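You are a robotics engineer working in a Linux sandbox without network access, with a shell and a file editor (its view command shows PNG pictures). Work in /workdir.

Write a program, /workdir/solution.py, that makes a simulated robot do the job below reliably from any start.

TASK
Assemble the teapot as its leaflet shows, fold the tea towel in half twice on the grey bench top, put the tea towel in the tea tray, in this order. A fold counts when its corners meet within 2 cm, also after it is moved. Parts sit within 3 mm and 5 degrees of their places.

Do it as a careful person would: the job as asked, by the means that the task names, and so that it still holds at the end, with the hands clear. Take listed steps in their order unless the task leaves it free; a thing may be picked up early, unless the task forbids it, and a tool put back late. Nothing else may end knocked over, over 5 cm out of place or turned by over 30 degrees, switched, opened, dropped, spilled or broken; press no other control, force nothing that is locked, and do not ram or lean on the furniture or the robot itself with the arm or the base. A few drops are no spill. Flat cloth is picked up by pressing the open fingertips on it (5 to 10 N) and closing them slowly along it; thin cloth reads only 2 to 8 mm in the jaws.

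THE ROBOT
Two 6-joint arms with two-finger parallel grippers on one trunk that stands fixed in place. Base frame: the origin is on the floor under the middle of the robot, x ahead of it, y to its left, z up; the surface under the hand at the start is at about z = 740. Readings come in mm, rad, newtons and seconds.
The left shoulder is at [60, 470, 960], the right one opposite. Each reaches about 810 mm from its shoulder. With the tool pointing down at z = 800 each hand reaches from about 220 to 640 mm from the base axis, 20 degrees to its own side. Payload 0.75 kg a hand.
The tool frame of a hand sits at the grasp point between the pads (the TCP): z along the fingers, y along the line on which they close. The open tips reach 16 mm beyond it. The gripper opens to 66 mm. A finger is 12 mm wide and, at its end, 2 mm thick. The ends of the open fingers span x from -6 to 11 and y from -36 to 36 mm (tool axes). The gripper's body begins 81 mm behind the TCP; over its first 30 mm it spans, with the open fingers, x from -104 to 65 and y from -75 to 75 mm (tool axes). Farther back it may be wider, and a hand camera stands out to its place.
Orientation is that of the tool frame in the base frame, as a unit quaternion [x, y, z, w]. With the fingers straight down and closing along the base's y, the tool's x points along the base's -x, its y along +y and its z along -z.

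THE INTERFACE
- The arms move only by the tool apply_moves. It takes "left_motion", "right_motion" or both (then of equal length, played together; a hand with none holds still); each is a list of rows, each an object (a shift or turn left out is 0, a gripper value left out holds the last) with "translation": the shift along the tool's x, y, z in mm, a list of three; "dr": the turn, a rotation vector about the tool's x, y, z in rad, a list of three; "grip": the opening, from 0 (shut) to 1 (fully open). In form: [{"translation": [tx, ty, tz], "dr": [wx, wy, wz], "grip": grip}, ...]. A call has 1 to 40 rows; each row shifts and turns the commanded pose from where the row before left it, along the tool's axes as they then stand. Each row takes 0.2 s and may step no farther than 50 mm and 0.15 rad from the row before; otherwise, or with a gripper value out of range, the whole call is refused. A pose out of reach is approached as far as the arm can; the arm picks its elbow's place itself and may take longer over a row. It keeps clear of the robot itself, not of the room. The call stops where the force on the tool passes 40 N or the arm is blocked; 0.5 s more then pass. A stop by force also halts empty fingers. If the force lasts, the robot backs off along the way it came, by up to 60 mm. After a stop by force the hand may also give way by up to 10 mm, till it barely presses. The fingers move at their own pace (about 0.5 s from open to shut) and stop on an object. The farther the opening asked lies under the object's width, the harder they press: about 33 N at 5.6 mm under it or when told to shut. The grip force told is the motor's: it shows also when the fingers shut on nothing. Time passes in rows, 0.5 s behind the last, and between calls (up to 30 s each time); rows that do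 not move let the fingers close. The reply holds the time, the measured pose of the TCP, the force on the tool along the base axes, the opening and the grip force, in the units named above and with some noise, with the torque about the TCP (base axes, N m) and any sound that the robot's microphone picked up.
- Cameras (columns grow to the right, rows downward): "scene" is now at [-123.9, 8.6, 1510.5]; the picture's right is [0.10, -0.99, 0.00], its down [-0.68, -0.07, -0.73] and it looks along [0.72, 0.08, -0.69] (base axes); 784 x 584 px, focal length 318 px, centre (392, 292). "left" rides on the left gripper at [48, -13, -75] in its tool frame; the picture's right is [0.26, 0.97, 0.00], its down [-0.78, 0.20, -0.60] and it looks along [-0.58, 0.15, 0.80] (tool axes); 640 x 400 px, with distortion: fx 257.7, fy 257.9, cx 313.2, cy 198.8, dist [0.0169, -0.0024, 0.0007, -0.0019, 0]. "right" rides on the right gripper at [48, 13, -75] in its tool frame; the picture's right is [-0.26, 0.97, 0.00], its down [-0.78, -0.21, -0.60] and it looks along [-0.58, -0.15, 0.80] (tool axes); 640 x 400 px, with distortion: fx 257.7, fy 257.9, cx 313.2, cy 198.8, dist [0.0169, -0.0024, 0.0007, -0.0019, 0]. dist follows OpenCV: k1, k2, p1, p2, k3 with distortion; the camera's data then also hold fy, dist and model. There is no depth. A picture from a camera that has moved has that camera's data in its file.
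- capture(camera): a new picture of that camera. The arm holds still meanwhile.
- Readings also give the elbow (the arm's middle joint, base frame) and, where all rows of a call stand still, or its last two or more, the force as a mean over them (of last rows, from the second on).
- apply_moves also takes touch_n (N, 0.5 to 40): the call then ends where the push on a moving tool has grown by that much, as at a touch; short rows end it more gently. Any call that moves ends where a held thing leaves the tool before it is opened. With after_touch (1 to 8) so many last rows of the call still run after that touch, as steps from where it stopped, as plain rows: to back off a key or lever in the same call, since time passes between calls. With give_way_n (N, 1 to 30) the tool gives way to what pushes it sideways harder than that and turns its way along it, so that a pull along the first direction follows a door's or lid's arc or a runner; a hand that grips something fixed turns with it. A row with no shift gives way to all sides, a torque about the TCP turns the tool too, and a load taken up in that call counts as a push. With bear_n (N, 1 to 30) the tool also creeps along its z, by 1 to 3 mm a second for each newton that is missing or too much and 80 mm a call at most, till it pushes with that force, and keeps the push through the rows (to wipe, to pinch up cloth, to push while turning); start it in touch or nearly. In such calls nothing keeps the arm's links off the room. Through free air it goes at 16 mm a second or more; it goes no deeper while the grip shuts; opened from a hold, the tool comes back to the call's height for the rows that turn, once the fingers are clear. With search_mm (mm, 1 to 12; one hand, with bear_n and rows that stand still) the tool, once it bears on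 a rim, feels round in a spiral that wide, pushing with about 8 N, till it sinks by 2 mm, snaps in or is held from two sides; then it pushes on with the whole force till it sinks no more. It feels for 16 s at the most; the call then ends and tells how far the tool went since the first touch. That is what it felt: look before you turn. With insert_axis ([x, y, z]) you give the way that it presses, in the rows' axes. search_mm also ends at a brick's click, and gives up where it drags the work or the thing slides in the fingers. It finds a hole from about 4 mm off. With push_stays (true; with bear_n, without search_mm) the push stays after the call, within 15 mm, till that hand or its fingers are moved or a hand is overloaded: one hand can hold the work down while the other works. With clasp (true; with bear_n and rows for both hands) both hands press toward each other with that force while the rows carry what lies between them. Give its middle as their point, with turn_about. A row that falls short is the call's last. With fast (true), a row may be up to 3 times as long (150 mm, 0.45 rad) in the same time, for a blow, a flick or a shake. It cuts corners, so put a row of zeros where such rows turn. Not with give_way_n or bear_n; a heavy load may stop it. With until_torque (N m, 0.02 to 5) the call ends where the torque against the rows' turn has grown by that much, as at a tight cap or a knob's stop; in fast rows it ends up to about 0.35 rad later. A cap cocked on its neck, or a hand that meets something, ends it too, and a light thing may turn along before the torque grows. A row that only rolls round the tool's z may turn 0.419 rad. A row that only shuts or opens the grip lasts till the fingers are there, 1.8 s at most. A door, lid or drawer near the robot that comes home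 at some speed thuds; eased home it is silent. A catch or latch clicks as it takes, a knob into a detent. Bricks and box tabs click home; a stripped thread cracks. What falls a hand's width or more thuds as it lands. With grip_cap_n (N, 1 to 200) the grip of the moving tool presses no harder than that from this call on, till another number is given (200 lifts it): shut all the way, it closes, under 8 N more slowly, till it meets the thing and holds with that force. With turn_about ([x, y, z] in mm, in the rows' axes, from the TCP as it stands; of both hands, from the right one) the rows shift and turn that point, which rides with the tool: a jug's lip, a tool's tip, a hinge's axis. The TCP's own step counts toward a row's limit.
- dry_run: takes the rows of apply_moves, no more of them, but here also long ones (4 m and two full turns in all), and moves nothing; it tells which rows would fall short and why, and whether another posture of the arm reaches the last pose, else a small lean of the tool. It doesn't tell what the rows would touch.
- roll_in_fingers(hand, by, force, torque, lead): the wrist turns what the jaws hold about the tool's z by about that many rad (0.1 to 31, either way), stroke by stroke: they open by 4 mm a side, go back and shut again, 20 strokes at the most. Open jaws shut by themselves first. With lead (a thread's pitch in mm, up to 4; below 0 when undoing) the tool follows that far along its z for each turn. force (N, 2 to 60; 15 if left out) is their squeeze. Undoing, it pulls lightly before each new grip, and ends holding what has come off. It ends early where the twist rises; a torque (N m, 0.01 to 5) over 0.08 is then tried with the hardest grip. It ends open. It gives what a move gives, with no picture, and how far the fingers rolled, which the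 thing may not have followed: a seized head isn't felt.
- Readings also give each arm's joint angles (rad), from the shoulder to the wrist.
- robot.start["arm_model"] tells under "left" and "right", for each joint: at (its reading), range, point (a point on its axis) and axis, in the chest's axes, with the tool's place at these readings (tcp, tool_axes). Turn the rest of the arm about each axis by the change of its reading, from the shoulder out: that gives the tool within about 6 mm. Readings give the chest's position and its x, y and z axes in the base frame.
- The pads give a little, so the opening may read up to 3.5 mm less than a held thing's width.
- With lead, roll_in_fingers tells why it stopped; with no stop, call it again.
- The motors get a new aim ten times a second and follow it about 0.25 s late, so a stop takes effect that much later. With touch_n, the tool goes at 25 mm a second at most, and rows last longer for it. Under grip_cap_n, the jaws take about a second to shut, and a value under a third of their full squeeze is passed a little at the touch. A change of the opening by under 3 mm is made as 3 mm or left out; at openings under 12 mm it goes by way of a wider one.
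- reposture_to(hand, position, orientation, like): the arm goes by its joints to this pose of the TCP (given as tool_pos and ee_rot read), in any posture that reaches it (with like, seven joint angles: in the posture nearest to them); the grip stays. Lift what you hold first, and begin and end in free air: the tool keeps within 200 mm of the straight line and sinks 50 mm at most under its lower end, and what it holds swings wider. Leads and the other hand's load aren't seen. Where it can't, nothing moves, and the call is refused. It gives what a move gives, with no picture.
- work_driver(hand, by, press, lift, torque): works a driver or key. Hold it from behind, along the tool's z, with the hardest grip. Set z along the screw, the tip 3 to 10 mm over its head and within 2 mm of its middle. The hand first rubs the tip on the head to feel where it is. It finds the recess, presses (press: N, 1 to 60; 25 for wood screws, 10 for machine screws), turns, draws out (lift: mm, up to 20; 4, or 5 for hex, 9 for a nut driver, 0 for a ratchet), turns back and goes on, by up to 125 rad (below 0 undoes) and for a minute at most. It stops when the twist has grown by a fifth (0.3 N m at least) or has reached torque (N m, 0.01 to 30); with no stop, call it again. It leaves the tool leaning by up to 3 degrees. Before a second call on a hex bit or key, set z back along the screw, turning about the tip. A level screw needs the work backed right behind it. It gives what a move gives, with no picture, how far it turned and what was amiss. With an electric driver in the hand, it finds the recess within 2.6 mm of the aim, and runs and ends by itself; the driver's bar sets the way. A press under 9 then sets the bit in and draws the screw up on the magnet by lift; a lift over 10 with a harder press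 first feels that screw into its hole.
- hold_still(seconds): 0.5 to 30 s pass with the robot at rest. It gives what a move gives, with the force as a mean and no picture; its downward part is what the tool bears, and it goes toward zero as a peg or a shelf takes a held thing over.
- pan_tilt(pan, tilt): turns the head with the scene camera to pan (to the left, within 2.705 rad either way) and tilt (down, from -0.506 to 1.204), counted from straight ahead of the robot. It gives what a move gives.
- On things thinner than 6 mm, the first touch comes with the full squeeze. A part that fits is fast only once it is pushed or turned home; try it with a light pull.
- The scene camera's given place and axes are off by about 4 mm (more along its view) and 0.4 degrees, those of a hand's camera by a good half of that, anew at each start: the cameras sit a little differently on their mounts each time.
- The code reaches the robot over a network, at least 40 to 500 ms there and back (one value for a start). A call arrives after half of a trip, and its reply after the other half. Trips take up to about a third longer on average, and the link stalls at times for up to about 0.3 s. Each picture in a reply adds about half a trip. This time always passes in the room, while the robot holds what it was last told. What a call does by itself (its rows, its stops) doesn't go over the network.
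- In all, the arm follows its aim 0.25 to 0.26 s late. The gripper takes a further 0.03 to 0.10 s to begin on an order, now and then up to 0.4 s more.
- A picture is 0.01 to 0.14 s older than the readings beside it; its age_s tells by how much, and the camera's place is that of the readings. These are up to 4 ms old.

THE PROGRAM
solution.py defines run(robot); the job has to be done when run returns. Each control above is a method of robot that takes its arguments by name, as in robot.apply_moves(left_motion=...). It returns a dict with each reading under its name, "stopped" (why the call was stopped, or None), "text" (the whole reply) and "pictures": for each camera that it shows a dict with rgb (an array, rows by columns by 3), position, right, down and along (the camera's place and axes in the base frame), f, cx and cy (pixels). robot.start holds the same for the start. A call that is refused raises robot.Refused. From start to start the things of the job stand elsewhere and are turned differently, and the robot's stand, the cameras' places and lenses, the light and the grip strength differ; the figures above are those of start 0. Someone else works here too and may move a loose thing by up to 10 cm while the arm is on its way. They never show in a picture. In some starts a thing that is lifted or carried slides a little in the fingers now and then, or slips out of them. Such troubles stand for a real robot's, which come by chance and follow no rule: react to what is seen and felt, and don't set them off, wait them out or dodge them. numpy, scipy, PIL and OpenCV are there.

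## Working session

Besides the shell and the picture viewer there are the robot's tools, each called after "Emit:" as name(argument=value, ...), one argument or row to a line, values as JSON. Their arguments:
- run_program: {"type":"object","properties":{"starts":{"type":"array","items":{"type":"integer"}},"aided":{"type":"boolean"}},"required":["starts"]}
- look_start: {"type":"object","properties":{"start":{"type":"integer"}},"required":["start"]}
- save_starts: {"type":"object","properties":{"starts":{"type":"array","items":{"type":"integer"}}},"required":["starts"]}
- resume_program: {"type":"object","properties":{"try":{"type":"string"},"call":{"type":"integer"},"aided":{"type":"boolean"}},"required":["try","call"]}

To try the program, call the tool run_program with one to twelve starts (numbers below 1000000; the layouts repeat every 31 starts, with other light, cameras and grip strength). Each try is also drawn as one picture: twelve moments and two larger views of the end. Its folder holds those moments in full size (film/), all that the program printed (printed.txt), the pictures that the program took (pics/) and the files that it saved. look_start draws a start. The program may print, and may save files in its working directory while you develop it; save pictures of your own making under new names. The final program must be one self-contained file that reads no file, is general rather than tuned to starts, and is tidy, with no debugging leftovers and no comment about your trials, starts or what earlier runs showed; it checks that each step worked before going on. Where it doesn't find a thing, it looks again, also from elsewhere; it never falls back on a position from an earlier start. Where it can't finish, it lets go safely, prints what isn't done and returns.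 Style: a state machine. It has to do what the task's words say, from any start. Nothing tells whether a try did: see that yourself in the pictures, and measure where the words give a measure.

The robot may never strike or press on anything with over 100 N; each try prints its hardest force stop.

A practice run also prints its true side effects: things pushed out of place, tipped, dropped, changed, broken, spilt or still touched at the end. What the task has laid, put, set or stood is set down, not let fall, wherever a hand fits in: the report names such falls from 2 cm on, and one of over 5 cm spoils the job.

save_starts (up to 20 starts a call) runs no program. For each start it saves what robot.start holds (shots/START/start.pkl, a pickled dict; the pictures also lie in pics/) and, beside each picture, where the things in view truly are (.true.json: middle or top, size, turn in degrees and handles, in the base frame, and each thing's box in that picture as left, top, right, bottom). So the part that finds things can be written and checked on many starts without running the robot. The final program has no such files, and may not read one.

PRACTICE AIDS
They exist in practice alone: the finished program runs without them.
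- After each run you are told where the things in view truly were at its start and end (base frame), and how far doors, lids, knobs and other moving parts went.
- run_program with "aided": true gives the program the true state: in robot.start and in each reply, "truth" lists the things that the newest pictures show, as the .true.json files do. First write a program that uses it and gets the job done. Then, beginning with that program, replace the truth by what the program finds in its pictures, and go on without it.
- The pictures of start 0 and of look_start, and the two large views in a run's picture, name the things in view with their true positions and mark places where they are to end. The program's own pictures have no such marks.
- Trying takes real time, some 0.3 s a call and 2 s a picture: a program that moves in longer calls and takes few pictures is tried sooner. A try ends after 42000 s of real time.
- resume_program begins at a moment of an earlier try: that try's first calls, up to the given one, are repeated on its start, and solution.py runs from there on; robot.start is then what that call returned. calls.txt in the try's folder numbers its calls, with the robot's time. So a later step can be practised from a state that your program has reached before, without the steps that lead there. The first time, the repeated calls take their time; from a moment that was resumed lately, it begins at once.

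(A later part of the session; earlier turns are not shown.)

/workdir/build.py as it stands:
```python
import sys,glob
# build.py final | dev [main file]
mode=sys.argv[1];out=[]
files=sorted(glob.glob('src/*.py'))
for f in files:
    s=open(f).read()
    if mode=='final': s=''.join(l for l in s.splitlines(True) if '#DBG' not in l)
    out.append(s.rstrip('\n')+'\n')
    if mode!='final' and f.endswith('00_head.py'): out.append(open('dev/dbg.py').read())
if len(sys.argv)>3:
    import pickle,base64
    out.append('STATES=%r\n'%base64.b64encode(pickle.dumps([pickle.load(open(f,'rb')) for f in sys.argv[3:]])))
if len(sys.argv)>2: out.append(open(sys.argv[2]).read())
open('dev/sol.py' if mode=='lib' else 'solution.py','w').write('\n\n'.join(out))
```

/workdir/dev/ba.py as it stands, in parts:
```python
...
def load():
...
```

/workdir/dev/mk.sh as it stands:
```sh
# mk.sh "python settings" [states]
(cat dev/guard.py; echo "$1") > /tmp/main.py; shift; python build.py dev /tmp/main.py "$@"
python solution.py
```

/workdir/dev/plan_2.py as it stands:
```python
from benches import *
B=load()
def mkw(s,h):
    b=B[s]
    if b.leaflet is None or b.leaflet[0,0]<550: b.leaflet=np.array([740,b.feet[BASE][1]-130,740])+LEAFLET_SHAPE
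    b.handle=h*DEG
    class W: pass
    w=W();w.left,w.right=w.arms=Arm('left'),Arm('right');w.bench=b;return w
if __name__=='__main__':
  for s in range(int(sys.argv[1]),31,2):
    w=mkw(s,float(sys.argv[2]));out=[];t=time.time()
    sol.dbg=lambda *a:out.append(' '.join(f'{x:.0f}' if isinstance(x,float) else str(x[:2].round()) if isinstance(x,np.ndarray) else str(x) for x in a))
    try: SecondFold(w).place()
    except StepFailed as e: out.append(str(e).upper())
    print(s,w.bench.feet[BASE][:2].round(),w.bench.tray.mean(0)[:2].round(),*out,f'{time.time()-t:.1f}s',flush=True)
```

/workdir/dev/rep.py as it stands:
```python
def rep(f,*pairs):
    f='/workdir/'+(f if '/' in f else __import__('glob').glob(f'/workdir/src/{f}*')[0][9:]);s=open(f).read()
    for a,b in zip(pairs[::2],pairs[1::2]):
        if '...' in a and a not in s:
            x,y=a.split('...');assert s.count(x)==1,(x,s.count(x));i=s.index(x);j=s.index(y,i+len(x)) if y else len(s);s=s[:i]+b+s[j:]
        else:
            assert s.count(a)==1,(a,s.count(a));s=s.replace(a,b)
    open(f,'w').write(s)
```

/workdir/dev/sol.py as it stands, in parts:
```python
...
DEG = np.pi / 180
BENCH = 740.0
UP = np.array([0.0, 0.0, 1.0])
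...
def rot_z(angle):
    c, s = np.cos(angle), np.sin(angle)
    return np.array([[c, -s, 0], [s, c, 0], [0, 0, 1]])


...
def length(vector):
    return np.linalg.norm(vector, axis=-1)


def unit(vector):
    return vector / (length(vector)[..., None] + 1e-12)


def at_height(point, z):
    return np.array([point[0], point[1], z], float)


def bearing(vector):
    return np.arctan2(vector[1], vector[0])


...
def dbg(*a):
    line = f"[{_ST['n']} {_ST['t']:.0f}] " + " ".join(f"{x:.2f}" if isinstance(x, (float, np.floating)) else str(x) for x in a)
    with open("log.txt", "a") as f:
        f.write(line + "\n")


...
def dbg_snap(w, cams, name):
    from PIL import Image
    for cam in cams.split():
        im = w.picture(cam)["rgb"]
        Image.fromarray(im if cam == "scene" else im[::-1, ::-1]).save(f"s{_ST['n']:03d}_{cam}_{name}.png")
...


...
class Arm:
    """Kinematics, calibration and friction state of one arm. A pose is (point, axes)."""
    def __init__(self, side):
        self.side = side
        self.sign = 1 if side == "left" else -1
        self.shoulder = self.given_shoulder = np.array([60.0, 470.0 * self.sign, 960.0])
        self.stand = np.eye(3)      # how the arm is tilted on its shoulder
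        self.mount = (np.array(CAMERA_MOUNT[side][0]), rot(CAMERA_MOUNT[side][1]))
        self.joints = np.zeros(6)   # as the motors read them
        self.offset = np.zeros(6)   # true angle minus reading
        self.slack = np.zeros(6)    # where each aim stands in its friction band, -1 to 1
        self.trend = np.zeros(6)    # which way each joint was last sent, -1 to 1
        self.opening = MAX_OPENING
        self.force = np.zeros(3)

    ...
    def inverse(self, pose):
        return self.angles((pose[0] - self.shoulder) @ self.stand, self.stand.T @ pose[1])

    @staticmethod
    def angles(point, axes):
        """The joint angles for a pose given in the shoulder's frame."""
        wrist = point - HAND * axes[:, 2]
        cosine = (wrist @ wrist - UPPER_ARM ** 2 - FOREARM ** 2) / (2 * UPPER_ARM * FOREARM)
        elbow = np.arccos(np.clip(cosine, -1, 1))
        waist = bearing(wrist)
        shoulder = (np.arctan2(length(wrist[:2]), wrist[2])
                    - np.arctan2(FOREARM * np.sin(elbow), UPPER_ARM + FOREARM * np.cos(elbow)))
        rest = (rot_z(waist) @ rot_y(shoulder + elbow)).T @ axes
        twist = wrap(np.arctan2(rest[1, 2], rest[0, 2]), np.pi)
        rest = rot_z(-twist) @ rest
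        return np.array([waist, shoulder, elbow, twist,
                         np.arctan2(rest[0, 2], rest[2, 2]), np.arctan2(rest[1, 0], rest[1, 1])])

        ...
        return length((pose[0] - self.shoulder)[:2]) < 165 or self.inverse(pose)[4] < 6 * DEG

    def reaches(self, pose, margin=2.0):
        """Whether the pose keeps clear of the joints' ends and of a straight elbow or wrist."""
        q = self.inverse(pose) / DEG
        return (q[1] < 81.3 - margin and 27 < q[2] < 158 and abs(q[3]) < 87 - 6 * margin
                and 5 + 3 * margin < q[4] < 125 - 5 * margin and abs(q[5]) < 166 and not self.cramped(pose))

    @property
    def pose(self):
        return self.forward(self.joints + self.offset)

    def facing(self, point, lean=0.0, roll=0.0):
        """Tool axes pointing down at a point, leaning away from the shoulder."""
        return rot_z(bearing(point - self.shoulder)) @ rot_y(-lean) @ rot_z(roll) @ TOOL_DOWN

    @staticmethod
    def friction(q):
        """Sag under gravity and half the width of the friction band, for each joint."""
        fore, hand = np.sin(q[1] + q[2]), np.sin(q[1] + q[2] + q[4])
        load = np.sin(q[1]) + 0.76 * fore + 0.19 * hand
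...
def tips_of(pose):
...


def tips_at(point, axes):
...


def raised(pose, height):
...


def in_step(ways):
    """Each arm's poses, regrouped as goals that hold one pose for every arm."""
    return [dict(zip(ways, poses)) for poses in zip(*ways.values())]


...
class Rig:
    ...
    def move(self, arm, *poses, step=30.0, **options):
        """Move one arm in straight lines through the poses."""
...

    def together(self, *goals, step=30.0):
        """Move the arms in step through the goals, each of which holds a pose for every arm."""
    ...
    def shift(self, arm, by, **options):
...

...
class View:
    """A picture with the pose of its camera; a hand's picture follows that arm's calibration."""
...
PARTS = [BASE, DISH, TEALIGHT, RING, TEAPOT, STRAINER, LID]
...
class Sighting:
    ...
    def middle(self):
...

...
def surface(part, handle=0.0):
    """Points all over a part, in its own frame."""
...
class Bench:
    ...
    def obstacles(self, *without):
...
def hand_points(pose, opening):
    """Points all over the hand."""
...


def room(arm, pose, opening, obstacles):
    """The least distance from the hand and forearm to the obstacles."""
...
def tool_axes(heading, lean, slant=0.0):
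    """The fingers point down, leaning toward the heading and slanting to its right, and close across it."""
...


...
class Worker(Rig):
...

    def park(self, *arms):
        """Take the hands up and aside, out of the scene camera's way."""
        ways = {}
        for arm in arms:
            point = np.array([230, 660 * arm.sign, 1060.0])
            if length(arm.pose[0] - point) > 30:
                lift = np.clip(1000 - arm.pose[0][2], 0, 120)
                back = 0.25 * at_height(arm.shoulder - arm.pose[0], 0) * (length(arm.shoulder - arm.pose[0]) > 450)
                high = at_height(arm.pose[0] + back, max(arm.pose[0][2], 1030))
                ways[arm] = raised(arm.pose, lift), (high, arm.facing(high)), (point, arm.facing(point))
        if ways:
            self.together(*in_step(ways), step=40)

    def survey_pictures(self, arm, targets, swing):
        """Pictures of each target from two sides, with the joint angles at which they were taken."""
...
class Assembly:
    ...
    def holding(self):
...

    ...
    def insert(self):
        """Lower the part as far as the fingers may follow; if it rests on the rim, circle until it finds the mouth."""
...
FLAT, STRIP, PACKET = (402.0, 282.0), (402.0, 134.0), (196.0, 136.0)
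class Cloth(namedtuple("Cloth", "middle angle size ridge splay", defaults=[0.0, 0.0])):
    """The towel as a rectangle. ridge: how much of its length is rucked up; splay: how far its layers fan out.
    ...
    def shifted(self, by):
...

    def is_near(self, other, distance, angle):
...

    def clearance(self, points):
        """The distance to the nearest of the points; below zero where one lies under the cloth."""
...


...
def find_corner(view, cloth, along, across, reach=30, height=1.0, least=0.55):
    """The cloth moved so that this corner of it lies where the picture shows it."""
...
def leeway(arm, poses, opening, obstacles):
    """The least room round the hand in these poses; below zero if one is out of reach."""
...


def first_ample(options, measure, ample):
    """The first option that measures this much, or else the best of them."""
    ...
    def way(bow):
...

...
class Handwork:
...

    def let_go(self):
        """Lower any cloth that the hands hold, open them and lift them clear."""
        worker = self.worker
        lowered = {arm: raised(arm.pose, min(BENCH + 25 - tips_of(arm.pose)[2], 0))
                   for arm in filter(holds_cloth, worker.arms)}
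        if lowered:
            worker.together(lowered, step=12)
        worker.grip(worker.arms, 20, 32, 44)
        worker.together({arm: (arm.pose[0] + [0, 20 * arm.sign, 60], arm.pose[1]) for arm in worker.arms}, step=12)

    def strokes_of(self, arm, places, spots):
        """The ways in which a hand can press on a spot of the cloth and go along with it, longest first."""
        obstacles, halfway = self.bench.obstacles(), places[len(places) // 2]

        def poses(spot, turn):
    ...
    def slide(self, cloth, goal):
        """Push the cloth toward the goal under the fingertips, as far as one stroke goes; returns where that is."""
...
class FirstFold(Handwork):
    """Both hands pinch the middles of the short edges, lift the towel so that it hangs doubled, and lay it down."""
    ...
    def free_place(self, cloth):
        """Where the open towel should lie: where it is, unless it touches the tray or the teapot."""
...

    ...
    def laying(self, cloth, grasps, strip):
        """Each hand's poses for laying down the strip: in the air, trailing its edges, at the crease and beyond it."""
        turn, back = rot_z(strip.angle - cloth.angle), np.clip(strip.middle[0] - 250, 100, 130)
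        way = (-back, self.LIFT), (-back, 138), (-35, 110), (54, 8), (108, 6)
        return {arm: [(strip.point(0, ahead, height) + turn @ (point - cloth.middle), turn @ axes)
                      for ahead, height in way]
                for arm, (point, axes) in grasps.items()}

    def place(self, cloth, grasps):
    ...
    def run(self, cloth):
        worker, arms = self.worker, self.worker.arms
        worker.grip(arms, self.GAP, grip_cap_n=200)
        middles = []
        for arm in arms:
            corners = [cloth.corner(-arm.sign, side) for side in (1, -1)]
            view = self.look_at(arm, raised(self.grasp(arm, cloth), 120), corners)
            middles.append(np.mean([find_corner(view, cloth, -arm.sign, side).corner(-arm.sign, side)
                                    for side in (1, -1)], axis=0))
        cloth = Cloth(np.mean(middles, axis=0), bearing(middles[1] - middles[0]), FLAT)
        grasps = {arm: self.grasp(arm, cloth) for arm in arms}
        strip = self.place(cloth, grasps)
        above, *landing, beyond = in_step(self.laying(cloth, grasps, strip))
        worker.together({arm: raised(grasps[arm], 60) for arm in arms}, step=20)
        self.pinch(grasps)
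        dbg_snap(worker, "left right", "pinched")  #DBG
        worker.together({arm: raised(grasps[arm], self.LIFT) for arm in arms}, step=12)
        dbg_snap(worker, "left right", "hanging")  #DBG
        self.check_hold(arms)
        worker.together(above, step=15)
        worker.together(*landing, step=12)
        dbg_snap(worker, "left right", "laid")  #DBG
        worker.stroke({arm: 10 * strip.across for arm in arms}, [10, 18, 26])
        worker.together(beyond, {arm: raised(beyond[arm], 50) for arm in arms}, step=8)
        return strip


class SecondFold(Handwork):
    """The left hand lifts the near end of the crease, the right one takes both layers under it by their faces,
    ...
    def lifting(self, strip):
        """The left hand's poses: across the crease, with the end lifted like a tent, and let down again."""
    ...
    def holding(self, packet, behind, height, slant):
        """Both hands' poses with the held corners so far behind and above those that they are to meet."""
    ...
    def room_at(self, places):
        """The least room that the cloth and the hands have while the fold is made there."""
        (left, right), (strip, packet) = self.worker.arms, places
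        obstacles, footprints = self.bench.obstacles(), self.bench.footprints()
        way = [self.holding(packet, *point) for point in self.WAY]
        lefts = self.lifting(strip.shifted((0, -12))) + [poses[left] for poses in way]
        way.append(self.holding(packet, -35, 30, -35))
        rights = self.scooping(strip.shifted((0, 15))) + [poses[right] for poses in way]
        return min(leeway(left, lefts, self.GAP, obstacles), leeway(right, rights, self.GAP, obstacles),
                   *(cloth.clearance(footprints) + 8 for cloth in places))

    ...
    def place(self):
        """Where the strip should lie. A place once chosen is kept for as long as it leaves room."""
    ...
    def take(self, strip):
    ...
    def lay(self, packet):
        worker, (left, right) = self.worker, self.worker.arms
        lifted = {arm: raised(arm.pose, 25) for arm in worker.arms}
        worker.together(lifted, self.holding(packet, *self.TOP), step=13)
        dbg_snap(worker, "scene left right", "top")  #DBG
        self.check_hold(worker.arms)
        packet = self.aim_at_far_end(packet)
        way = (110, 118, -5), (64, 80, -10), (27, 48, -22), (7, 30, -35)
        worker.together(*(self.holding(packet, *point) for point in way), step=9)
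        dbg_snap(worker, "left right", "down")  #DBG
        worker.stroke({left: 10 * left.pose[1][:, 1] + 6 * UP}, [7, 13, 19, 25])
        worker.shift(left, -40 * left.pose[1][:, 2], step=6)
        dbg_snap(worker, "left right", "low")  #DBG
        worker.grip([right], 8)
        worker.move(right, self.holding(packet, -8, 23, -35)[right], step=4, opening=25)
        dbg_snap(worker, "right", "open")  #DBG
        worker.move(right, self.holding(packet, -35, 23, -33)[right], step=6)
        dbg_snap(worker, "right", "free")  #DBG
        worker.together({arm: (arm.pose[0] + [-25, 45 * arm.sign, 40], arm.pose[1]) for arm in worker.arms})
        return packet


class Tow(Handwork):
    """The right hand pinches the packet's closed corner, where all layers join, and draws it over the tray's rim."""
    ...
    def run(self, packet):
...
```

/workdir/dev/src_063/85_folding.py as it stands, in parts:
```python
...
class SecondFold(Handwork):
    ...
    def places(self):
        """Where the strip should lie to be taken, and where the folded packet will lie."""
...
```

```bash
cd /workdir && python - <<'E'
import sys;sys.path.insert(0,'dev')
from rep import rep
rep('85','''    BITE, OVERHANG = 25, 35     # how far the corners stick out of the right jaws, along and across the strip
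''','''    BITE = 36, 33               # how far in from the corners the right jaws should close, along and across the strip
''',
'''        self.places = None      # where the strip should lie to be taken, and where the folded packet will lie
''','''        self.places = None      # where the strip should lie to be taken, and where the folded packet will lie
        self.bite = self.BITE   # as it was seen
''',
'''        """The right hand's poses as its lower finger comes up to the lifted end and slides under it."""''',
'''        """The right hand's poses: over the corners, then with its lower finger sliding under the lifted end."""''',
'for point in ((-36, 36, 45), (-33','for point in ((-22, -8, 48), (-36, 36, 45), (-33',
'''        spot = packet.corner(1, -1) - (self.BITE + behind) * packet.along + self.OVERHANG * packet.across + height * UP
''','''        spot = packet.corner(1, -1) + rot_z(packet.angle) @ [14 - self.bite[0] - behind, self.bite[1] + 1, height]
''',
'''        rights = ([tips_at(spot, tool_axes(packet.angle + np.pi / 2, lean * DEG, slant * DEG))]
                  for lean in (20, 25, 30, 35))
''','''        # The more the right hand leans, the lower the corners hang from it.
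        rights = ([tips_at(spot + more / 2 * UP, tool_axes(packet.angle + np.pi / 2, (20 + more) * DEG, slant * DEG))]
                  for more in (0, 5, 10, 15))
''',
'''        return min(leeway(left, lefts, self.GAP, obstacles), leeway(right, rights, self.GAP, obstacles),''',
'''        return min(leeway(left, lefts, self.GAP, obstacles) - 8, leeway(right, rights, self.GAP, obstacles),''',
'self.room_at(self.places) < 10','self.room_at(self.places) < 7','self.room_at, 20)','self.room_at, 13)',
'''            dbg_snap(worker, "right", "tent")  #DBG
            worker.move(right, *way[1:], step=5)
''','''            dbg_snap(worker, "right", "tent")  #DBG
            view = worker.hand_view(right)
            worker.move(right, *way[1:], step=5)
            self.bite = self.BITE
            with suppress(StepFailed):
                corner = find_corner(view, strip, -1, -1, height=4, least=0.5).corner(-1, -1)
                self.bite = (tips_of(right.pose) - corner) @ rot_z(strip.angle)
            dbg("bite", self.bite)  #DBG
''',
'worker.move(right, way[1], way[0], step=8)','worker.move(right, way[2], way[1], step=8)',
'''    def lay(self, packet):
        worker, (left, right) = self.worker, self.worker.arms
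''','''    def lay(self):
        worker, (left, right), packet = self.worker, self.worker.arms, self.places[1]
''','*self.TOP','*self.WAY[0]',
'''        way = (110, 118, -5), (64, 80, -10), (27, 48, -22), (7, 30, -35)
        worker.together(*(self.holding(packet, *point) for point in way), step=9)''',
'''        worker.together(*(self.holding(packet, *point) for point in self.WAY[2:]), step=9)''')
E
python build.py lib
cat > dev/mock.py <<'E'
# the towel states on a kinematic stand-in: least room to the teapot / others by state
from plan_2 import *
import collections
class M(Worker):
    def __init__(self,b):
        self.left,self.right=self.arms=Arm('left'),Arm('right');self.bench=b;self.log=collections.defaultdict(lambda:999);self.state=''
        for a in self.arms:
            p=np.array([230,660*a.sign,1060.]);a.joints=a.inverse((p,a.facing(p)))
        self.pot=np.concatenate([b.feet[p]+surface(p,b.handle) for p in PARTS]);self.rest=b.obstacles(*PARTS)
    def note(self,k,v):
        f=sys._getframe(2)
        while f.f_code.co_name in('follow','move','together','shift','settle','travel','stroke'): f=f.f_back
        k=(f.f_code.co_qualname,k);self.log[k]=min(self.log[k],v)
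    def follow(self,paths,opening=None):
        for poses in zip(*paths.values()):
            for a,p in zip(paths,poses):
                a.joints=a.inverse(p);self.note(a.side[0]+'pot',room(a,p,a.opening,self.pot)-10);self.note(a.side[0]+'rest',room(a,p,a.opening,self.rest))
                self.note(a.side[0]+'elbow',a.joints[2]/DEG-10)
            L,R=self.arms
            if length(L.pose[0]-R.pose[0])<330: self.note('hands',room(L,L.pose,L.opening,hand_points(R.pose,R.opening))+3)
        if opening:
            for a in paths: a.opening=opening
    def press(self,*a): pass
    def stroke(self,shifts,openings):
        for a in shifts: a.opening=max(openings[-1],2.5)
        self.follow({a:[(a.pose[0]+s,a.pose[1])] for a,s in shifts.items()})
    def grip(self,arms,*o,**k):
        for a in arms: a.opening=max(o[-1],2.5)
    def hand_view(self,arm): return View(PIC[arm.side],arm)
PIC=pickle.load(open('shots/0/start.pkl','rb'))['pictures']
sol.dbg_snap=lambda *a:None;sol.dbg=lambda *a:None
OFF=np.array([0,0,0.])
sol.find_corner=lambda view,cloth,al,ac,*a,**k:cloth.shifted(rot_z(cloth.angle)@([-7,-2,0] if cloth.size==STRIP and ac<0 else OFF if cloth.size==PACKET and al>0 else [0,0,0]))
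def job(s,h):
    b=mkw(s,h).bench;w=M(b);c=b.towel;t=Cloth(at_height(c.mean(0),741),bearing(c[0]+c[1]-c[2]-c[3]),FLAT);out=[]
    f,g,tow=FirstFold(w),SecondFold(w),Tow(w)
    def to(t,goal,near):
        n=0
        while not t.is_near(goal,near,near/2*DEG) and n<4: t=tow.slide(t,goal);w.park(*w.arms);n+=1
        out.append(n);return t
    try:
        t=to(t,f.free_place(t),8);t=f.run(t);w.park(*w.arms)
        t=to(t,g.place(),18);out.append(f'{g.places[1].middle[:2]}{g.places[1].angle/DEG:.0f}');g.take(t);t=g.lay();w.park(*w.arms)
        t=to(t,tow.place(),25);tow.run(t);w.park(*w.arms)
    except StepFailed as e: out.append(str(e).upper())
    print(s,*out,*[f'{k[0].split(".")[-1] if "run" not in k[0] else k[0][:3]}:{k[1]}={v+10*(k[1][1:] in("pot","elbow"))-3*(k[1]=="hands"):.0f}' for k,v in w.log.items() if v<10],flush=True)
if __name__=='__main__':
    OFF[:2]=eval(sys.argv[3]) if len(sys.argv)>3 else 0
    for s in eval(sys.argv[1]): job(s,float(sys.argv[2]))
E
(timeout 560 python dev/mock.py "range(0,31,2)" 180 "(8,10)" >/tmp/a 2>&1 & timeout 560 python dev/mock.py "range(1,31,2)" 180 "(8,10)" >/tmp/b 2>&1; wait); sort -n /tmp/a /tmp/b
```

```text
0 0 1 [390.  70.]-25 1 park:relbow=12
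1 0 1 [410.  20.]-30 1 park:lelbow=18 park:relbow=16
2 0 1 [390.   0.]-30 1 park:lelbow=0 park:relbow=17
3 1 1 [390. -10.]-35 1 park:relbow=8 Fir:lpot=17 park:lelbow=11
4 0 1 [390. -80.]-25 1 Fir:lpot=17 park:lelbow=0 slide:lpot=20 lay:lpot=20
5 1 1 [410.   0.]-40 1 park:relbow=0 Fir:lpot=6 park:lelbow=6
6 0 1 [390.   0.]-35 1 Fir:lpot=15 press:lpot=15 shut:lpot=15 park:lelbow=0 park:relbow=8 slide:lpot=17
7 0 1 [410.  20.]-30 1 Fir:lpot=16 press:lpot=16 shut:lpot=16 park:lelbow=19 park:relbow=19
8 0 1 [390.   0.]-35 1 park:lelbow=0 park:relbow=17
9 0 1 [390. -10.]-40 1 park:lelbow=10 park:relbow=0 lay:lpot=11
10 0 1 [390.   0.]-35 1 Fir:lpot=20 park:lelbow=14
11 0 2 [390.  70.]-25 1 park:relbow=0
12 0 1 [410.   0.]-30 1 park:lelbow=17
13 0 1 [410.   0.]-35 1 park:lelbow=15 park:relbow=3
14 0 1 [390.   0.]-35 1 park:lelbow=0 park:relbow=17
15 0 1 [410.   0.]-35 1 Fir:lpot=20 park:lelbow=11
16 0 1 [390.   0.]-35 1 Fir:lpot=16 park:lelbow=0 park:relbow=11
17 0 1 [410.   0.]-30 1 park:lelbow=19 park:relbow=0
18 0 1 [390.   0.]-35 1 Fir:lpot=16 park:relbow=16
19 0 1 [390.   0.]-40 1 Fir:lpot=15 park:relbow=7 lay:lpot=17
20 0 1 [390.   0.]-35 1 Fir:lpot=20 park:lelbow=18 park:relbow=7
21 0 1 [410.  40.]-25 1 park:relbow=0 take:rrest=10
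22 0 1 [390.   0.]-35 1 Fir:lpot=16 park:lelbow=0 park:relbow=19 lay:lpot=8
23 0 1 [390.   0.]-35 1 Fir:lpot=19 park:lelbow=0 park:relbow=19
24 0 1 [390.   0.]-35 1 park:lelbow=0 park:relbow=0
25 0 1 [390.   0.]-30 1 park:lelbow=2 park:relbow=0
26 0 1 [410.   0.]-35 1 park:lelbow=13 park:relbow=0
27 1 1 [390.   0.]-35 1 park:relbow=14 look_at:lpot=20 lay:lpot=9
28 1 1 [410.  40.]-35 1 park:relbow=19 press:lpot=20 shut:lpot=20 park:lelbow=14
29 0 1 [390.   0.]-35 1 Fir:lpot=16 park:lelbow=0 park:relbow=16
30 0 1 [390.   0.]-35 1 park:lelbow=0 park:relbow=19
```

```bash
cd /workdir && sed -i 's/k=(f.f_code.co_qualname,k);self.log\[k\]=min(self.log\[k\],v)/k=(f.f_code.co_qualname,k)\n        if v<self.log[k]: self.log[k]=v;LINE[k]=f.f_lineno/; s/^class M(Worker)/LINE={}\nclass M(Worker)/; s/:{k\[1\]}={v/{LINE[k]}:{k[1]}={v/' dev/mock.py && python dev/mock.py "(5,9,22,27,6,4,11)" 180 "(8,10)" | tee /tmp/a; for n in $(grep -o '[0-9]*:lpot' /tmp/a | cut -d: -f1 | sort -u); do echo $n $(sed -n ${n}p dev/sol.py); done
```

```text
5 1 1 [410.   0.]-40 1 park1161:relbow=0 Fir1905:lpot=6 park1161:lelbow=6
9 0 1 [390. -10.]-40 1 park1161:lelbow=10 park1161:relbow=0 lay2053:lpot=11
22 0 1 [390.   0.]-35 1 Fir1905:lpot=16 park1161:lelbow=0 park1161:relbow=19 lay2053:lpot=8
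27 1 1 [390.   0.]-35 1 park1161:relbow=14 look_at1735:lpot=20 lay2053:lpot=9
6 0 1 [390.   0.]-35 1 Fir1895:lpot=15 press1740:lpot=15 shut1749:lpot=15 park1161:lelbow=0 park1161:relbow=8 slide1826:lpot=17
4 0 1 [390. -80.]-25 1 Fir1905:lpot=17 park1161:lelbow=0 slide1824:lpot=20 lay2043:lpot=20
11 0 2 [390.  70.]-25 1 park1161:relbow=0
1735 self.worker.travel(arm, first_ample(poses, shown, 1)[1])
1740 self.worker.together({arm: raised(pose, 1.5) for arm, pose in poses.items()}, step=3)
1749 self.worker.stroke(shifts, np.linspace(gap, 0, steps + 1)[1:])
1824 worker.travel(arm, raised(poses[0], 45))
1826 worker.together(*in_step({arm: [raised(pose, arm.pose[0][2] - poses[0][0][2] - 2) for pose in poses[1:]]
1895 worker.together({arm: raised(grasps[arm], 60) for arm in arms}, step=20)
1905 worker.together(beyond, {arm: raised(beyond[arm], 50) for arm in arms}, step=8)
2043 worker.together(*(self.holding(packet, *point) for point in self.WAY[2:]), step=9)
2053 worker.together({arm: (arm.pose[0] + [-25, 45 NOTES.md build.py dev log.txt pics runs shots solution.py src start0 tab.py arm.sign, 40], arm.pose[1]) for arm in worker.arms})
```

```bash
cd /workdir && for d in runs/05[79]_* runs/06[0124]_*; do [ -f $d/log.txt ] && grep -q "STATE put_in_tray" $d/log.txt && echo ${d#runs/} $(awk '/\] tray /{l=$0} /STATE put_in_tray/&&!a{a=l} END{print a; print l}' $d/log.txt | sed 's/.*tray \[//; s/\]//' | awk 'NR==1{x=$1;y=$2;t=$4} NR==2{printf "%.0f %.0f %.0f",$1-x,$2-y,$4-t}') $(awk '/STATE put_in_tray/{p=1} p&&/close/&&$6<12{printf "%s ",$6}' $d/log.txt); done | tr '\n' ';'
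```

```text
057_start43 0 0 0 4.21;057_start47 0 -2 0 7.04;057_start48 0 0 0 8.17;057_start49 2 -2 1 8.86;057_start51 0 -2 0 9.41;057_start52 0 0 0 6.62;057_start53 0 0 0 7.78;057_start54 0 0 0 8.61;057_start59 0 -3 0;057_start60 0 0 -0 6.82;059_start100 0 0 0;059_start101 0 -2 1 7.11 7.76 0.00 7.28;059_start104 0 -3 0 6.62;059_start93 0 0 0 7.03;059_start94 2 0 -0 0.35;059_start95 0 0 0 9.45 9.11;059_start96 14 0 0;059_start97 0 0 0 8.51;059_start98 2 0 -1;061_start106 0 0 0;061_start107 0 0 0 6.70;061_start112 0 0 0;062_start112 0 0 -0;062_start117 -2 0 1 9.73;062_start118 0 0 -2 8.79;062_start119 0 0 0;062_start120 2 0 -1 9.42;062_start121 0 0 0;062_start122 0 0 0;062_start123 0 -2 0 7.06;062_start124 0 0 0;062_start125 0 -3 -0;062_start126 0 0 0;062_start135 16 -2 1 7.09;064_start190 16 -2 1 7.42;064_start191 0 -2 -0;064_start197 20 0 0;
```

```bash
cd /workdir && python - <<'E'
import sys;sys.path.insert(0,'dev')
from rep import rep
rep('85','(54, 8), (108, 6)','(54, 8), (108, 6), (108, 56)',
'above, *landing, beyond = in_step','above, *landing, beyond, clear = in_step',
'worker.together(beyond, {arm: raised(beyond[arm], 50) for arm in arms}, step=8)','worker.together(beyond, clear, step=8)',
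'''        worker.together({arm: (arm.pose[0] + [-25, 45 * arm.sign, 40], arm.pose[1]) for arm in worker.arms})
''','''        worker.together({left: raised(left.pose, 50), right: (right.pose[0] + [-25, -45, 40], right.pose[1])})
''')
rep('82','''    def let_go(self):...    def strokes_of''','''    def let_go(self):
        """Lower any cloth that the hands hold as far as there is room, open them and lift them clear."""
        worker, obstacles = self.worker, self.bench.obstacles()
        arms = [arm for arm in worker.arms if not arm.parked]
        if any(map(holds_cloth, arms)):
            drops = np.arange(0, min(tips_of(arm.pose)[2] for arm in arms) - BENCH - 20, 10)
            drop = max(takewhile(lambda drop: all(leeway(arm, [raised(arm.pose, -drop)], self.GAP, obstacles) > 12
                                                  for arm in arms), drops), default=0)
            worker.together({arm: raised(arm.pose, -drop) for arm in arms}, step=12)
        if arms:
            worker.grip(arms, 20, 32, 44)
            worker.together({arm: raised(arm.pose, 60) for arm in arms}, step=12)

''')
rep('10','''        self.stand = np.eye(3) ''','''        self.rest = np.array([230.0, 660.0 * self.sign, 1060.0])     # out of the scene camera's way
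        self.stand = np.eye(3) ''','''    def facing(self''','''    @property
    def parked(self):
        return length(self.pose[0] - self.rest) < 30

    def facing(self''')
rep('70','''    def park(self, *arms):...    def survey_pictures''','''    def park(self, *arms):
        """Take the hands up, back toward their shoulders, and aside."""
        ways = {}
        for arm in arms:
            if not arm.parked:
                point = arm.pose[0]
                out = at_height(point - arm.shoulder, 0)
                high = at_height(arm.shoulder + unit(out) * min(length(out), 430), max(point[2], 1030))
                ways[arm] = [raised(arm.pose, np.clip(1000 - point[2], 0, 120)),
                             *((spot, arm.facing(spot)) for spot in (high, arm.rest))]
        if ways:
            self.together(*in_step(ways), step=40)

''')
E
python build.py lib
(timeout 560 python dev/mock.py "range(0,31,2)" 180 "(8,10)" >/tmp/a 2>&1 & timeout 560 python dev/mock.py "range(1,31,2)" 180 "(8,10)" >/tmp/b 2>&1; wait); sort -n /tmp/a /tmp/b | sed 's/park[0-9]*:/p:/g'
```

```text
0 0 1 [390.  70.]-25 1 p:relbow=12
1 0 1 [410.  20.]-30 1 p:lelbow=18 p:relbow=16
2 0 1 [390.   0.]-30 1 p:lelbow=0 p:relbow=17
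3 1 1 [390. -10.]-35 1 p:relbow=8 Fir1913:lpot=17 p:lelbow=11
4 0 1 [390. -80.]-25 1 Fir1913:lpot=17 p:lelbow=0 slide1832:lpot=20 lay2051:lpot=20
5 1 1 [410.   0.]-40 1 p:relbow=0 Fir1913:lpot=6 p:lelbow=6
6 0 1 [390.   0.]-35 1 Fir1903:lpot=15 press1745:lpot=15 shut1754:lpot=15 p:lelbow=18 p:relbow=9 slide1834:lpot=17
7 0 1 [410.  20.]-30 1 Fir1913:lpot=16 press1745:lpot=16 shut1754:lpot=16 p:lelbow=19 p:relbow=19
8 0 1 [390.   0.]-35 1 p:lelbow=0 p:relbow=17
9 0 1 [390. -10.]-40 1 p:lelbow=10 p:relbow=0 lay2054:lpot=13
10 0 1 [390.   0.]-35 1 Fir1913:lpot=20 p:lelbow=14
11 0 2 [390.  70.]-25 1 p:relbow=0
12 0 1 [410.   0.]-30 1 p:lelbow=17
13 0 1 [410.   0.]-35 1 p:lelbow=15 p:relbow=3
14 0 1 [390.   0.]-35 1 p:lelbow=0 p:relbow=17
15 0 1 [410.   0.]-35 1 Fir1913:lpot=20 p:lelbow=11
16 0 1 [390.   0.]-35 1 Fir1913:lpot=16 p:lelbow=0 p:relbow=11
17 0 1 [410.   0.]-30 1 p:lelbow=19 p:relbow=0
18 0 1 [390.   0.]-35 1 Fir1913:lpot=16 p:relbow=16
19 0 1 [390.   0.]-40 1 Fir1913:lpot=15 p:relbow=7
20 0 1 [390.   0.]-35 1 Fir1913:lpot=20 p:lelbow=18 p:relbow=7
21 0 1 [410.  40.]-25 1 p:relbow=0 take2013:rrest=10
22 0 1 [390.   0.]-35 1 Fir1913:lpot=16 p:lelbow=0 p:relbow=19 lay2054:lpot=13
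23 0 1 [390.   0.]-35 1 Fir1913:lpot=19 p:lelbow=0 p:relbow=19
24 0 1 [390.   0.]-35 1 p:lelbow=0 p:relbow=0
25 0 1 [390.   0.]-30 1 p:lelbow=0 p:relbow=10
26 0 1 [410.   0.]-35 1 p:lelbow=12 p:relbow=19
27 1 1 [390.   0.]-35 1 p:relbow=14 look_at1740:lpot=20 lay2053:lpot=15
28 1 1 [410.  40.]-35 1 p:relbow=19 press1745:lpot=20 shut1754:lpot=20 p:lelbow=14
29 0 1 [390.   0.]-35 1 Fir1913:lpot=16 p:lelbow=0 p:relbow=16
30 0 1 [390.   0.]-35 1 p:lelbow=0 p:relbow=19
```

```bash
cd /workdir && python - <<'E'
import sys;sys.path.insert(0,'dev')
from rep import rep
rep('10','''        return self.angles((pose[0] - self.shoulder) @ self.stand, self.stand.T @ pose[1])''',
'''        """The joint angles for a pose; toward one that is too far, the elbow still stays a little bent."""
        return self.angles((pose[0] - self.shoulder) @ self.stand, self.stand.T @ pose[1], 20 * DEG)''',
'def angles(point, axes):','def angles(point, axes, least_bend=0.0):','elbow = np.arccos(np.clip(cosine, -1, 1))','elbow = np.arccos(np.clip(cosine, -1, np.cos(least_bend)))')
rep('85','''        lefts = self.lifting(strip.shifted((0, -12))) + [poses[left] for poses in way]
''','''        lefts = [*self.lifting(strip.shifted((0, -12))), *(poses[left] for poses in way), withdrawn(way[-1][left], 40)]
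''','worker.shift(left, -40 * left.pose[1][:, 2], step=6)','worker.move(left, withdrawn(left.pose, 40), step=6)')
rep('10','def in_step(ways):','''def withdrawn(pose, distance):
    return pose[0] - distance * pose[1][:, 2], pose[1]


def in_step(ways):''')
E
python build.py lib; cat > /tmp/t.py <<'E'
import sys;sys.path.insert(0,'/workdir/dev')
from mock import *
sol.dbg=lambda *a:a[0] in('strip place','fold place','slide') and print(*a)
job(5,180)
E
python /tmp/t.py
```

```text
slide [('right', 2)] 2 [404.    1.2 741. ] -88.13621427742399 6.3885380360664215
strip place 6.511867232546314 [330.   11.2 741. ] -90.0 23.42240866942734
fold place 19.91640985396416 [ 547. -115.  741.] [410.   0. 741.] -40.0 30.723039495626736 59.91287397951909
slide [('left', 12), ('right', 12)] 12 [ 547. -115.  741.] -40.0 19.22927074856484
slide [('right', 19)] 19 [348.2 -58.1 741. ] 113.75591255354138 15.102709547500726
5 1 1 [410.   0.]-40 1 park1171:relbow=20 Fir1918:lpot=6 park1171:lelbow=20
```

```bash
cd /workdir && python - <<'E'
import sys;sys.path.insert(0,'dev')
from rep import rep
rep('85','''        gap, strip = first_ample(strips[:200], lambda strip: min(
''','''        gap, strip = first_ample((strip for strip in strips if strip.clearance(footprints) > 5), lambda strip: min(
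''')
E
python build.py lib; python /tmp/t.py
(timeout 560 python dev/mock.py "range(0,31,2)" 0 "(8,10)" >/tmp/a 2>&1 & timeout 560 python dev/mock.py "range(1,31,2)" 0 "(8,10)" >/tmp/b 2>&1; wait); sort -n /tmp/a /tmp/b | sed 's/park[0-9]*:.elbow=20//g' | grep "=\|THE"
(timeout 560 python dev/mock.py "range(0,31,2)" 180 "(8,10)" >/tmp/a 2>&1 & timeout 560 python dev/mock.py "range(1,31,2)" 180 "(8,10)" >/tmp/b 2>&1; wait); sort -n /tmp/a /tmp/b | sed 's/park[0-9]*:.elbow=20//g' | grep "=\|THE"
```

```text
slide [('right', 2)] 2 [404.    1.2 741. ] -88.13621427742399 6.3885380360664215
strip place 17.590940486944564 [330.    1.2 741. ] -83.0 7.166985047982619
fold place 19.91640985396416 [ 547. -115.  741.] [410.   0. 741.] -40.0 30.723039495626736 59.91287397951909
slide [('left', 11), ('right', 11)] 11 [ 547. -115.  741.] -40.0 17.993060834696593
slide [('right', 19)] 19 [348.2 -58.1 741. ] 113.75591255354138 15.102709547500726
5 1 1 [410.   0.]-40 1 park1171:relbow=20 Fir1918:lpot=16 park1171:lelbow=20
3 1 1 [390. -10.]-35 1  Fir1918:lpot=17 
4 0 1 [390. -80.]-25 1 Fir1918:lpot=17  lay2056:lpot=20
5 1 1 [410.   0.]-40 1  Fir1918:lpot=16 
6 0 1 [390.   0.]-35 1 Fir1908:lpot=15 press1750:lpot=15 shut1759:lpot=15   slide1839:lpot=17
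7 0 1 [410.  20.]-30 1 Fir1918:lpot=16 press1750:lpot=16 shut1759:lpot=16  
10 0 1 [390.   0.]-35 1 Fir1918:lpot=20 
15 0 1 [410.   0.]-35 1 Fir1918:lpot=20 
16 0 1 [390.   0.]-35 1 Fir1918:lpot=16  
18 0 1 [390.   0.]-35 1 Fir1918:lpot=16 
19 0 1 [390.   0.]-40 1 look_at1745:lpot=18 
20 0 1 [390.   0.]-35 1 Fir1918:lpot=20  
21 0 1 [410.  40.]-25 1  take2018:rrest=10
22 0 1 [390. -10.]-35 1 Fir1918:lpot=16  lay2059:lpot=19
23 0 1 [390.   0.]-35 1 Fir1918:lpot=19  
27 1 1 [390.   0.]-35 1  look_at1745:lpot=20 slide1837:lpot=19 lay2058:lpot=15
28 1 1 [410.  40.]-35 1  press1750:lpot=20 shut1759:lpot=20 
29 0 1 [390.   0.]-35 1 Fir1918:lpot=16   slide1837:lpot=19
30 0 1 [390.   0.]-35 1   slide1837:lpot=19
3 1 1 [390. -10.]-35 1  Fir1918:lpot=17 
4 0 1 [390. -80.]-25 1 Fir1918:lpot=17  slide1837:lpot=20 lay2056:lpot=20
5 1 1 [410.   0.]-40 1  Fir1918:lpot=16 
6 0 1 [390.   0.]-35 1 Fir1908:lpot=15 press1750:lpot=15 shut1759:lpot=15   slide1839:lpot=17
7 0 1 [410.  20.]-30 1 Fir1918:lpot=16 press1750:lpot=16 shut1759:lpot=16  
10 0 1 [390.   0.]-35 1 Fir1918:lpot=20 
15 0 1 [410.   0.]-35 1 Fir1918:lpot=20 
16 0 1 [390.   0.]-35 1 Fir1918:lpot=16  
18 0 1 [390.   0.]-35 1 Fir1918:lpot=16 
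20 0 1 [390.   0.]-35 1 Fir1918:lpot=20  
21 0 1 [410.  40.]-25 1  take2018:rrest=10
22 0 1 [390. -10.]-35 1 Fir1918:lpot=16  lay2059:lpot=19
23 0 1 [390.   0.]-35 1 Fir1918:lpot=19  
27 1 1 [390.   0.]-35 1  look_at1745:lpot=20 lay2058:lpot=15
28 1 1 [410.  40.]-35 1  press1750:lpot=20 shut1759:lpot=20 
29 0 1 [390.   0.]-35 1 Fir1918:lpot=16  
```

```bash
cd /workdir && python - <<'E'
import sys;sys.path.insert(0,'dev')
from rep import rep
rep('85','''        gap, strip = first_ample((strip for...        dbg("strip place"''','''
        def measure(strip):
            return min(strip.clearance(footprints) + 4, *(leeway(arm, poses, 26, obstacles)
                                                          for arm, poses in self.laying(cloth, grasps, strip).items()))

        gap, strip = first_ample(strips, measure, 16)
''')
E
python build.py lib; python /tmp/t.py; sh dev/mk.sh ""
```

```text
slide [('right', 2)] 2 [404.    1.2 741. ] -88.13621427742399 6.3885380360664215
strip place 15.092529342428657 [330.    1.2 741. ] -90.0 13.422408669427341
fold place 19.91640985396416 [ 547. -115.  741.] [410.   0. 741.] -40.0 30.723039495626736 59.91287397951909
slide [('left', 11), ('right', 11)] 11 [ 547. -115.  741.] -40.0 20.557370831250466
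slide [('right', 19)] 19 [348.2 -58.1 741. ] 113.75591255354138 15.102709547500726
5 1 1 [410.   0.]-40 1 park1171:relbow=20 Fir1922:lpot=15 park1171:lelbow=20
```

Emit:
run_program(
  starts=[128,129,146],
  aided=true,
)

```text
start 128: the program ran to its end; ended at 373 s after 165 calls; force stops 0; side effects: none; picture: runs/065_start128/film.png
truly, at the start (base frame, mm): teapot warmer base middle [432.0, 190.0, 746.0], turned -89.0 degrees; candle dish middle [567.0, -164.0, 746.0], turned 29.0 degrees; tealight middle [715.0, -225.0, 748.0], turned 146.0 degrees; warmer ring middle [574.0, 328.0, 762.0], turned -117.0 degrees; enamel teapot middle [272.0, 297.0, 786.0], turned -99.0 degrees; tea strainer middle [425.0, 456.0, 773.0], turned 54.0 degrees; teapot lid middle [606.0, -516.0, 756.0], turned 13.0 degrees; tea towel middle [353.0, -102.0, 741.0], its own corners [[182.0, -288.0, 741.0], [462.0, -322.0, 741.0], [516.0, 77.0, 741.0], [237.0, 110.0, 744.0]], 100% lying open; grey bench top top [550.0, -100.0, 740.0], turned -90.0 degrees; tray top [334.0, -459.0, 746.0], turned -93.0 degrees; tea tray middle [334.0, -459.0, 749.0], turned -93.0 degrees
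truly, at the end (base frame, mm): teapot warmer base middle [432.0, 190.0, 746.0], turned -89.0 degrees; candle dish middle [432.0, 190.0, 753.0], turned 90.0 degrees; tealight middle [783.0, -191.0, 748.0], turned 142.0 degrees; warmer ring middle [574.0, 328.0, 762.0], turned -117.0 degrees; enamel teapot middle [272.0, 297.0, 786.0], turned -99.0 degrees; tea strainer middle [425.0, 456.0, 773.0], turned 54.0 degrees; teapot lid middle [606.0, -516.0, 756.0], turned 13.0 degrees; tea towel middle [355.0, -101.0, 741.0], its own corners [[183.0, -286.0, 741.0], [462.0, -322.0, 741.0], [518.0, 77.0, 741.0], [238.0, 109.0, 744.0]], 100% lying open; grey bench top top [550.0, -100.0, 740.0], turned -90.0 degrees; tray top [334.0, -459.0, 746.0], turned -93.0 degrees; tea tray middle [334.0, -459.0, 749.0], turned -93.0 degrees; notched panel middle [460.0, 925.0, 865.0], turned -90.0 degrees; bulb holder middle [260.0, 940.0, 752.0], turned -90.0 degrees; notched panel middle [460.0, 975.0, 865.0], turned -90.0 degrees
go_to_part: the tealight is not where it was
go_to_part: no hand can take the tealight to its place
go_to_part: no hand can take the tealight to its place
go_to_part: no hand can take the tealight to its place
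go_to_part: no hand can take the tealight to its place
go_to_part: no hand can take the tealight to its place
go_to_part: no hand can take the tealight to its place
go_to_part: no hand can take the tealight to its place
Not done: assemble the teapot; fold the tea towel; fold it again; put it in the tea tray

start 129: the program ran to its end; ended at 1698 s after 689 calls; force stops 0; side effects: none; picture: runs/065_start129/film.png
truly, at the start (base frame, mm): teapot warmer base middle [507.0, 274.0, 746.0], turned -96.0 degrees; candle dish middle [695.0, -496.0, 746.0], turned 96.0 degrees; tealight middle [613.0, -166.0, 748.0], turned 168.0 degrees; warmer ring middle [595.0, 458.0, 762.0], turned -136.0 degrees; enamel teapot middle [345.0, 362.0, 786.0], turned -90.0 degrees; tea strainer middle [468.0, 505.0, 773.0], turned -9.0 degrees; teapot lid middle [573.0, -337.0, 756.0], turned -87.0 degrees; tea towel middle [407.0, -5.0, 741.0], its own corners [[271.0, -213.0, 753.0], [550.0, -204.0, 741.0], [538.0, 197.0, 741.0], [257.0, 185.0, 743.0]], 100% lying open; grey bench top top [600.0, 0.0, 740.0], turned -90.0 degrees; tray top [373.0, -316.0, 746.0], turned -91.0 degrees; tea tray middle [373.0, -316.0, 749.0], turned -91.0 degrees
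truly, at the end (base frame, mm): teapot warmer base middle [507.0, 274.0, 746.0], turned -96.0 degrees; warmer ring middle [507.0, 275.0, 768.0], turned -158.0 degrees; enamel teapot middle [508.0, 273.0, 831.0], turned 180.0 degrees; tea strainer middle [508.0, 274.0, 855.0], turned -38.0 degrees; teapot lid middle [507.0, 274.0, 897.0], turned -14.0 degrees; tea towel middle [372.0, -319.0, 750.0], its own corners [[290.0, -237.0, 749.0], [292.0, -238.0, 747.0], [283.0, -248.0, 749.0], [265.0, -265.0, 747.0]], 28% lying open; grey bench top top [600.0, 0.0, 740.0], turned -90.0 degrees; tray top [373.0, -316.0, 746.0], turned -91.0 degrees
fold_once: the tea towel is not in the fingers
take_end: the right hand does not get both layers
take_end: the right hand does not get both layers
All done.

start 146: the program ran to its end; ended at 1042 s after 463 calls; force stops 0; side effects: none; picture: runs/065_start146/film.png
truly, at the start (base frame, mm): teapot warmer base middle [526.0, 269.0, 746.0], turned -86.0 degrees; candle dish middle [667.0, -383.0, 746.0], turned -68.0 degrees; tealight middle [656.0, -231.0, 748.0], turned -42.0 degrees; warmer ring middle [554.0, 408.0, 762.0], turned -84.0 degrees; enamel teapot middle [317.0, 357.0, 786.0], turned -99.0 degrees; tea strainer middle [546.0, 564.0, 773.0], turned 48.0 degrees; teapot lid middle [736.0, -273.0, 756.0], turned -8.0 degrees; tea towel middle [363.0, -2.0, 741.0], its own corners [[222.0, -211.0, 741.0], [503.0, -204.0, 741.0], [498.0, 199.0, 741.0], [217.0, 191.0, 744.0]], 100% lying open; grey bench top top [550.0, 0.0, 740.0], turned -90.0 degrees; tray top [403.0, -397.0, 746.0], turned -78.0 degrees
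truly, at the end (base frame, mm): teapot warmer base middle [526.0, 269.0, 746.0], turned -86.0 degrees; warmer ring middle [525.0, 270.0, 768.0], turned -103.0 degrees; enamel teapot middle [525.0, 270.0, 831.0], turned -180.0 degrees; tea strainer middle [525.0, 270.0, 855.0], turned 12.0 degrees; teapot lid middle [526.0, 270.0, 897.0], turned 65.0 degrees; tea towel middle [402.0, -394.0, 750.0], its own corners [[292.0, -355.0, 748.0], [298.0, -352.0, 747.0], [293.0, -353.0, 752.0], [291.0, -353.0, 750.0]], 28% lying open; grey bench top top [550.0, 0.0, 740.0], turned -90.0 degrees; tray top [403.0, -397.0, 746.0], turned -78.0 degrees; tea tray middle [403.0, -397.0, 749.0], turned -78.0 degrees
All done.
```

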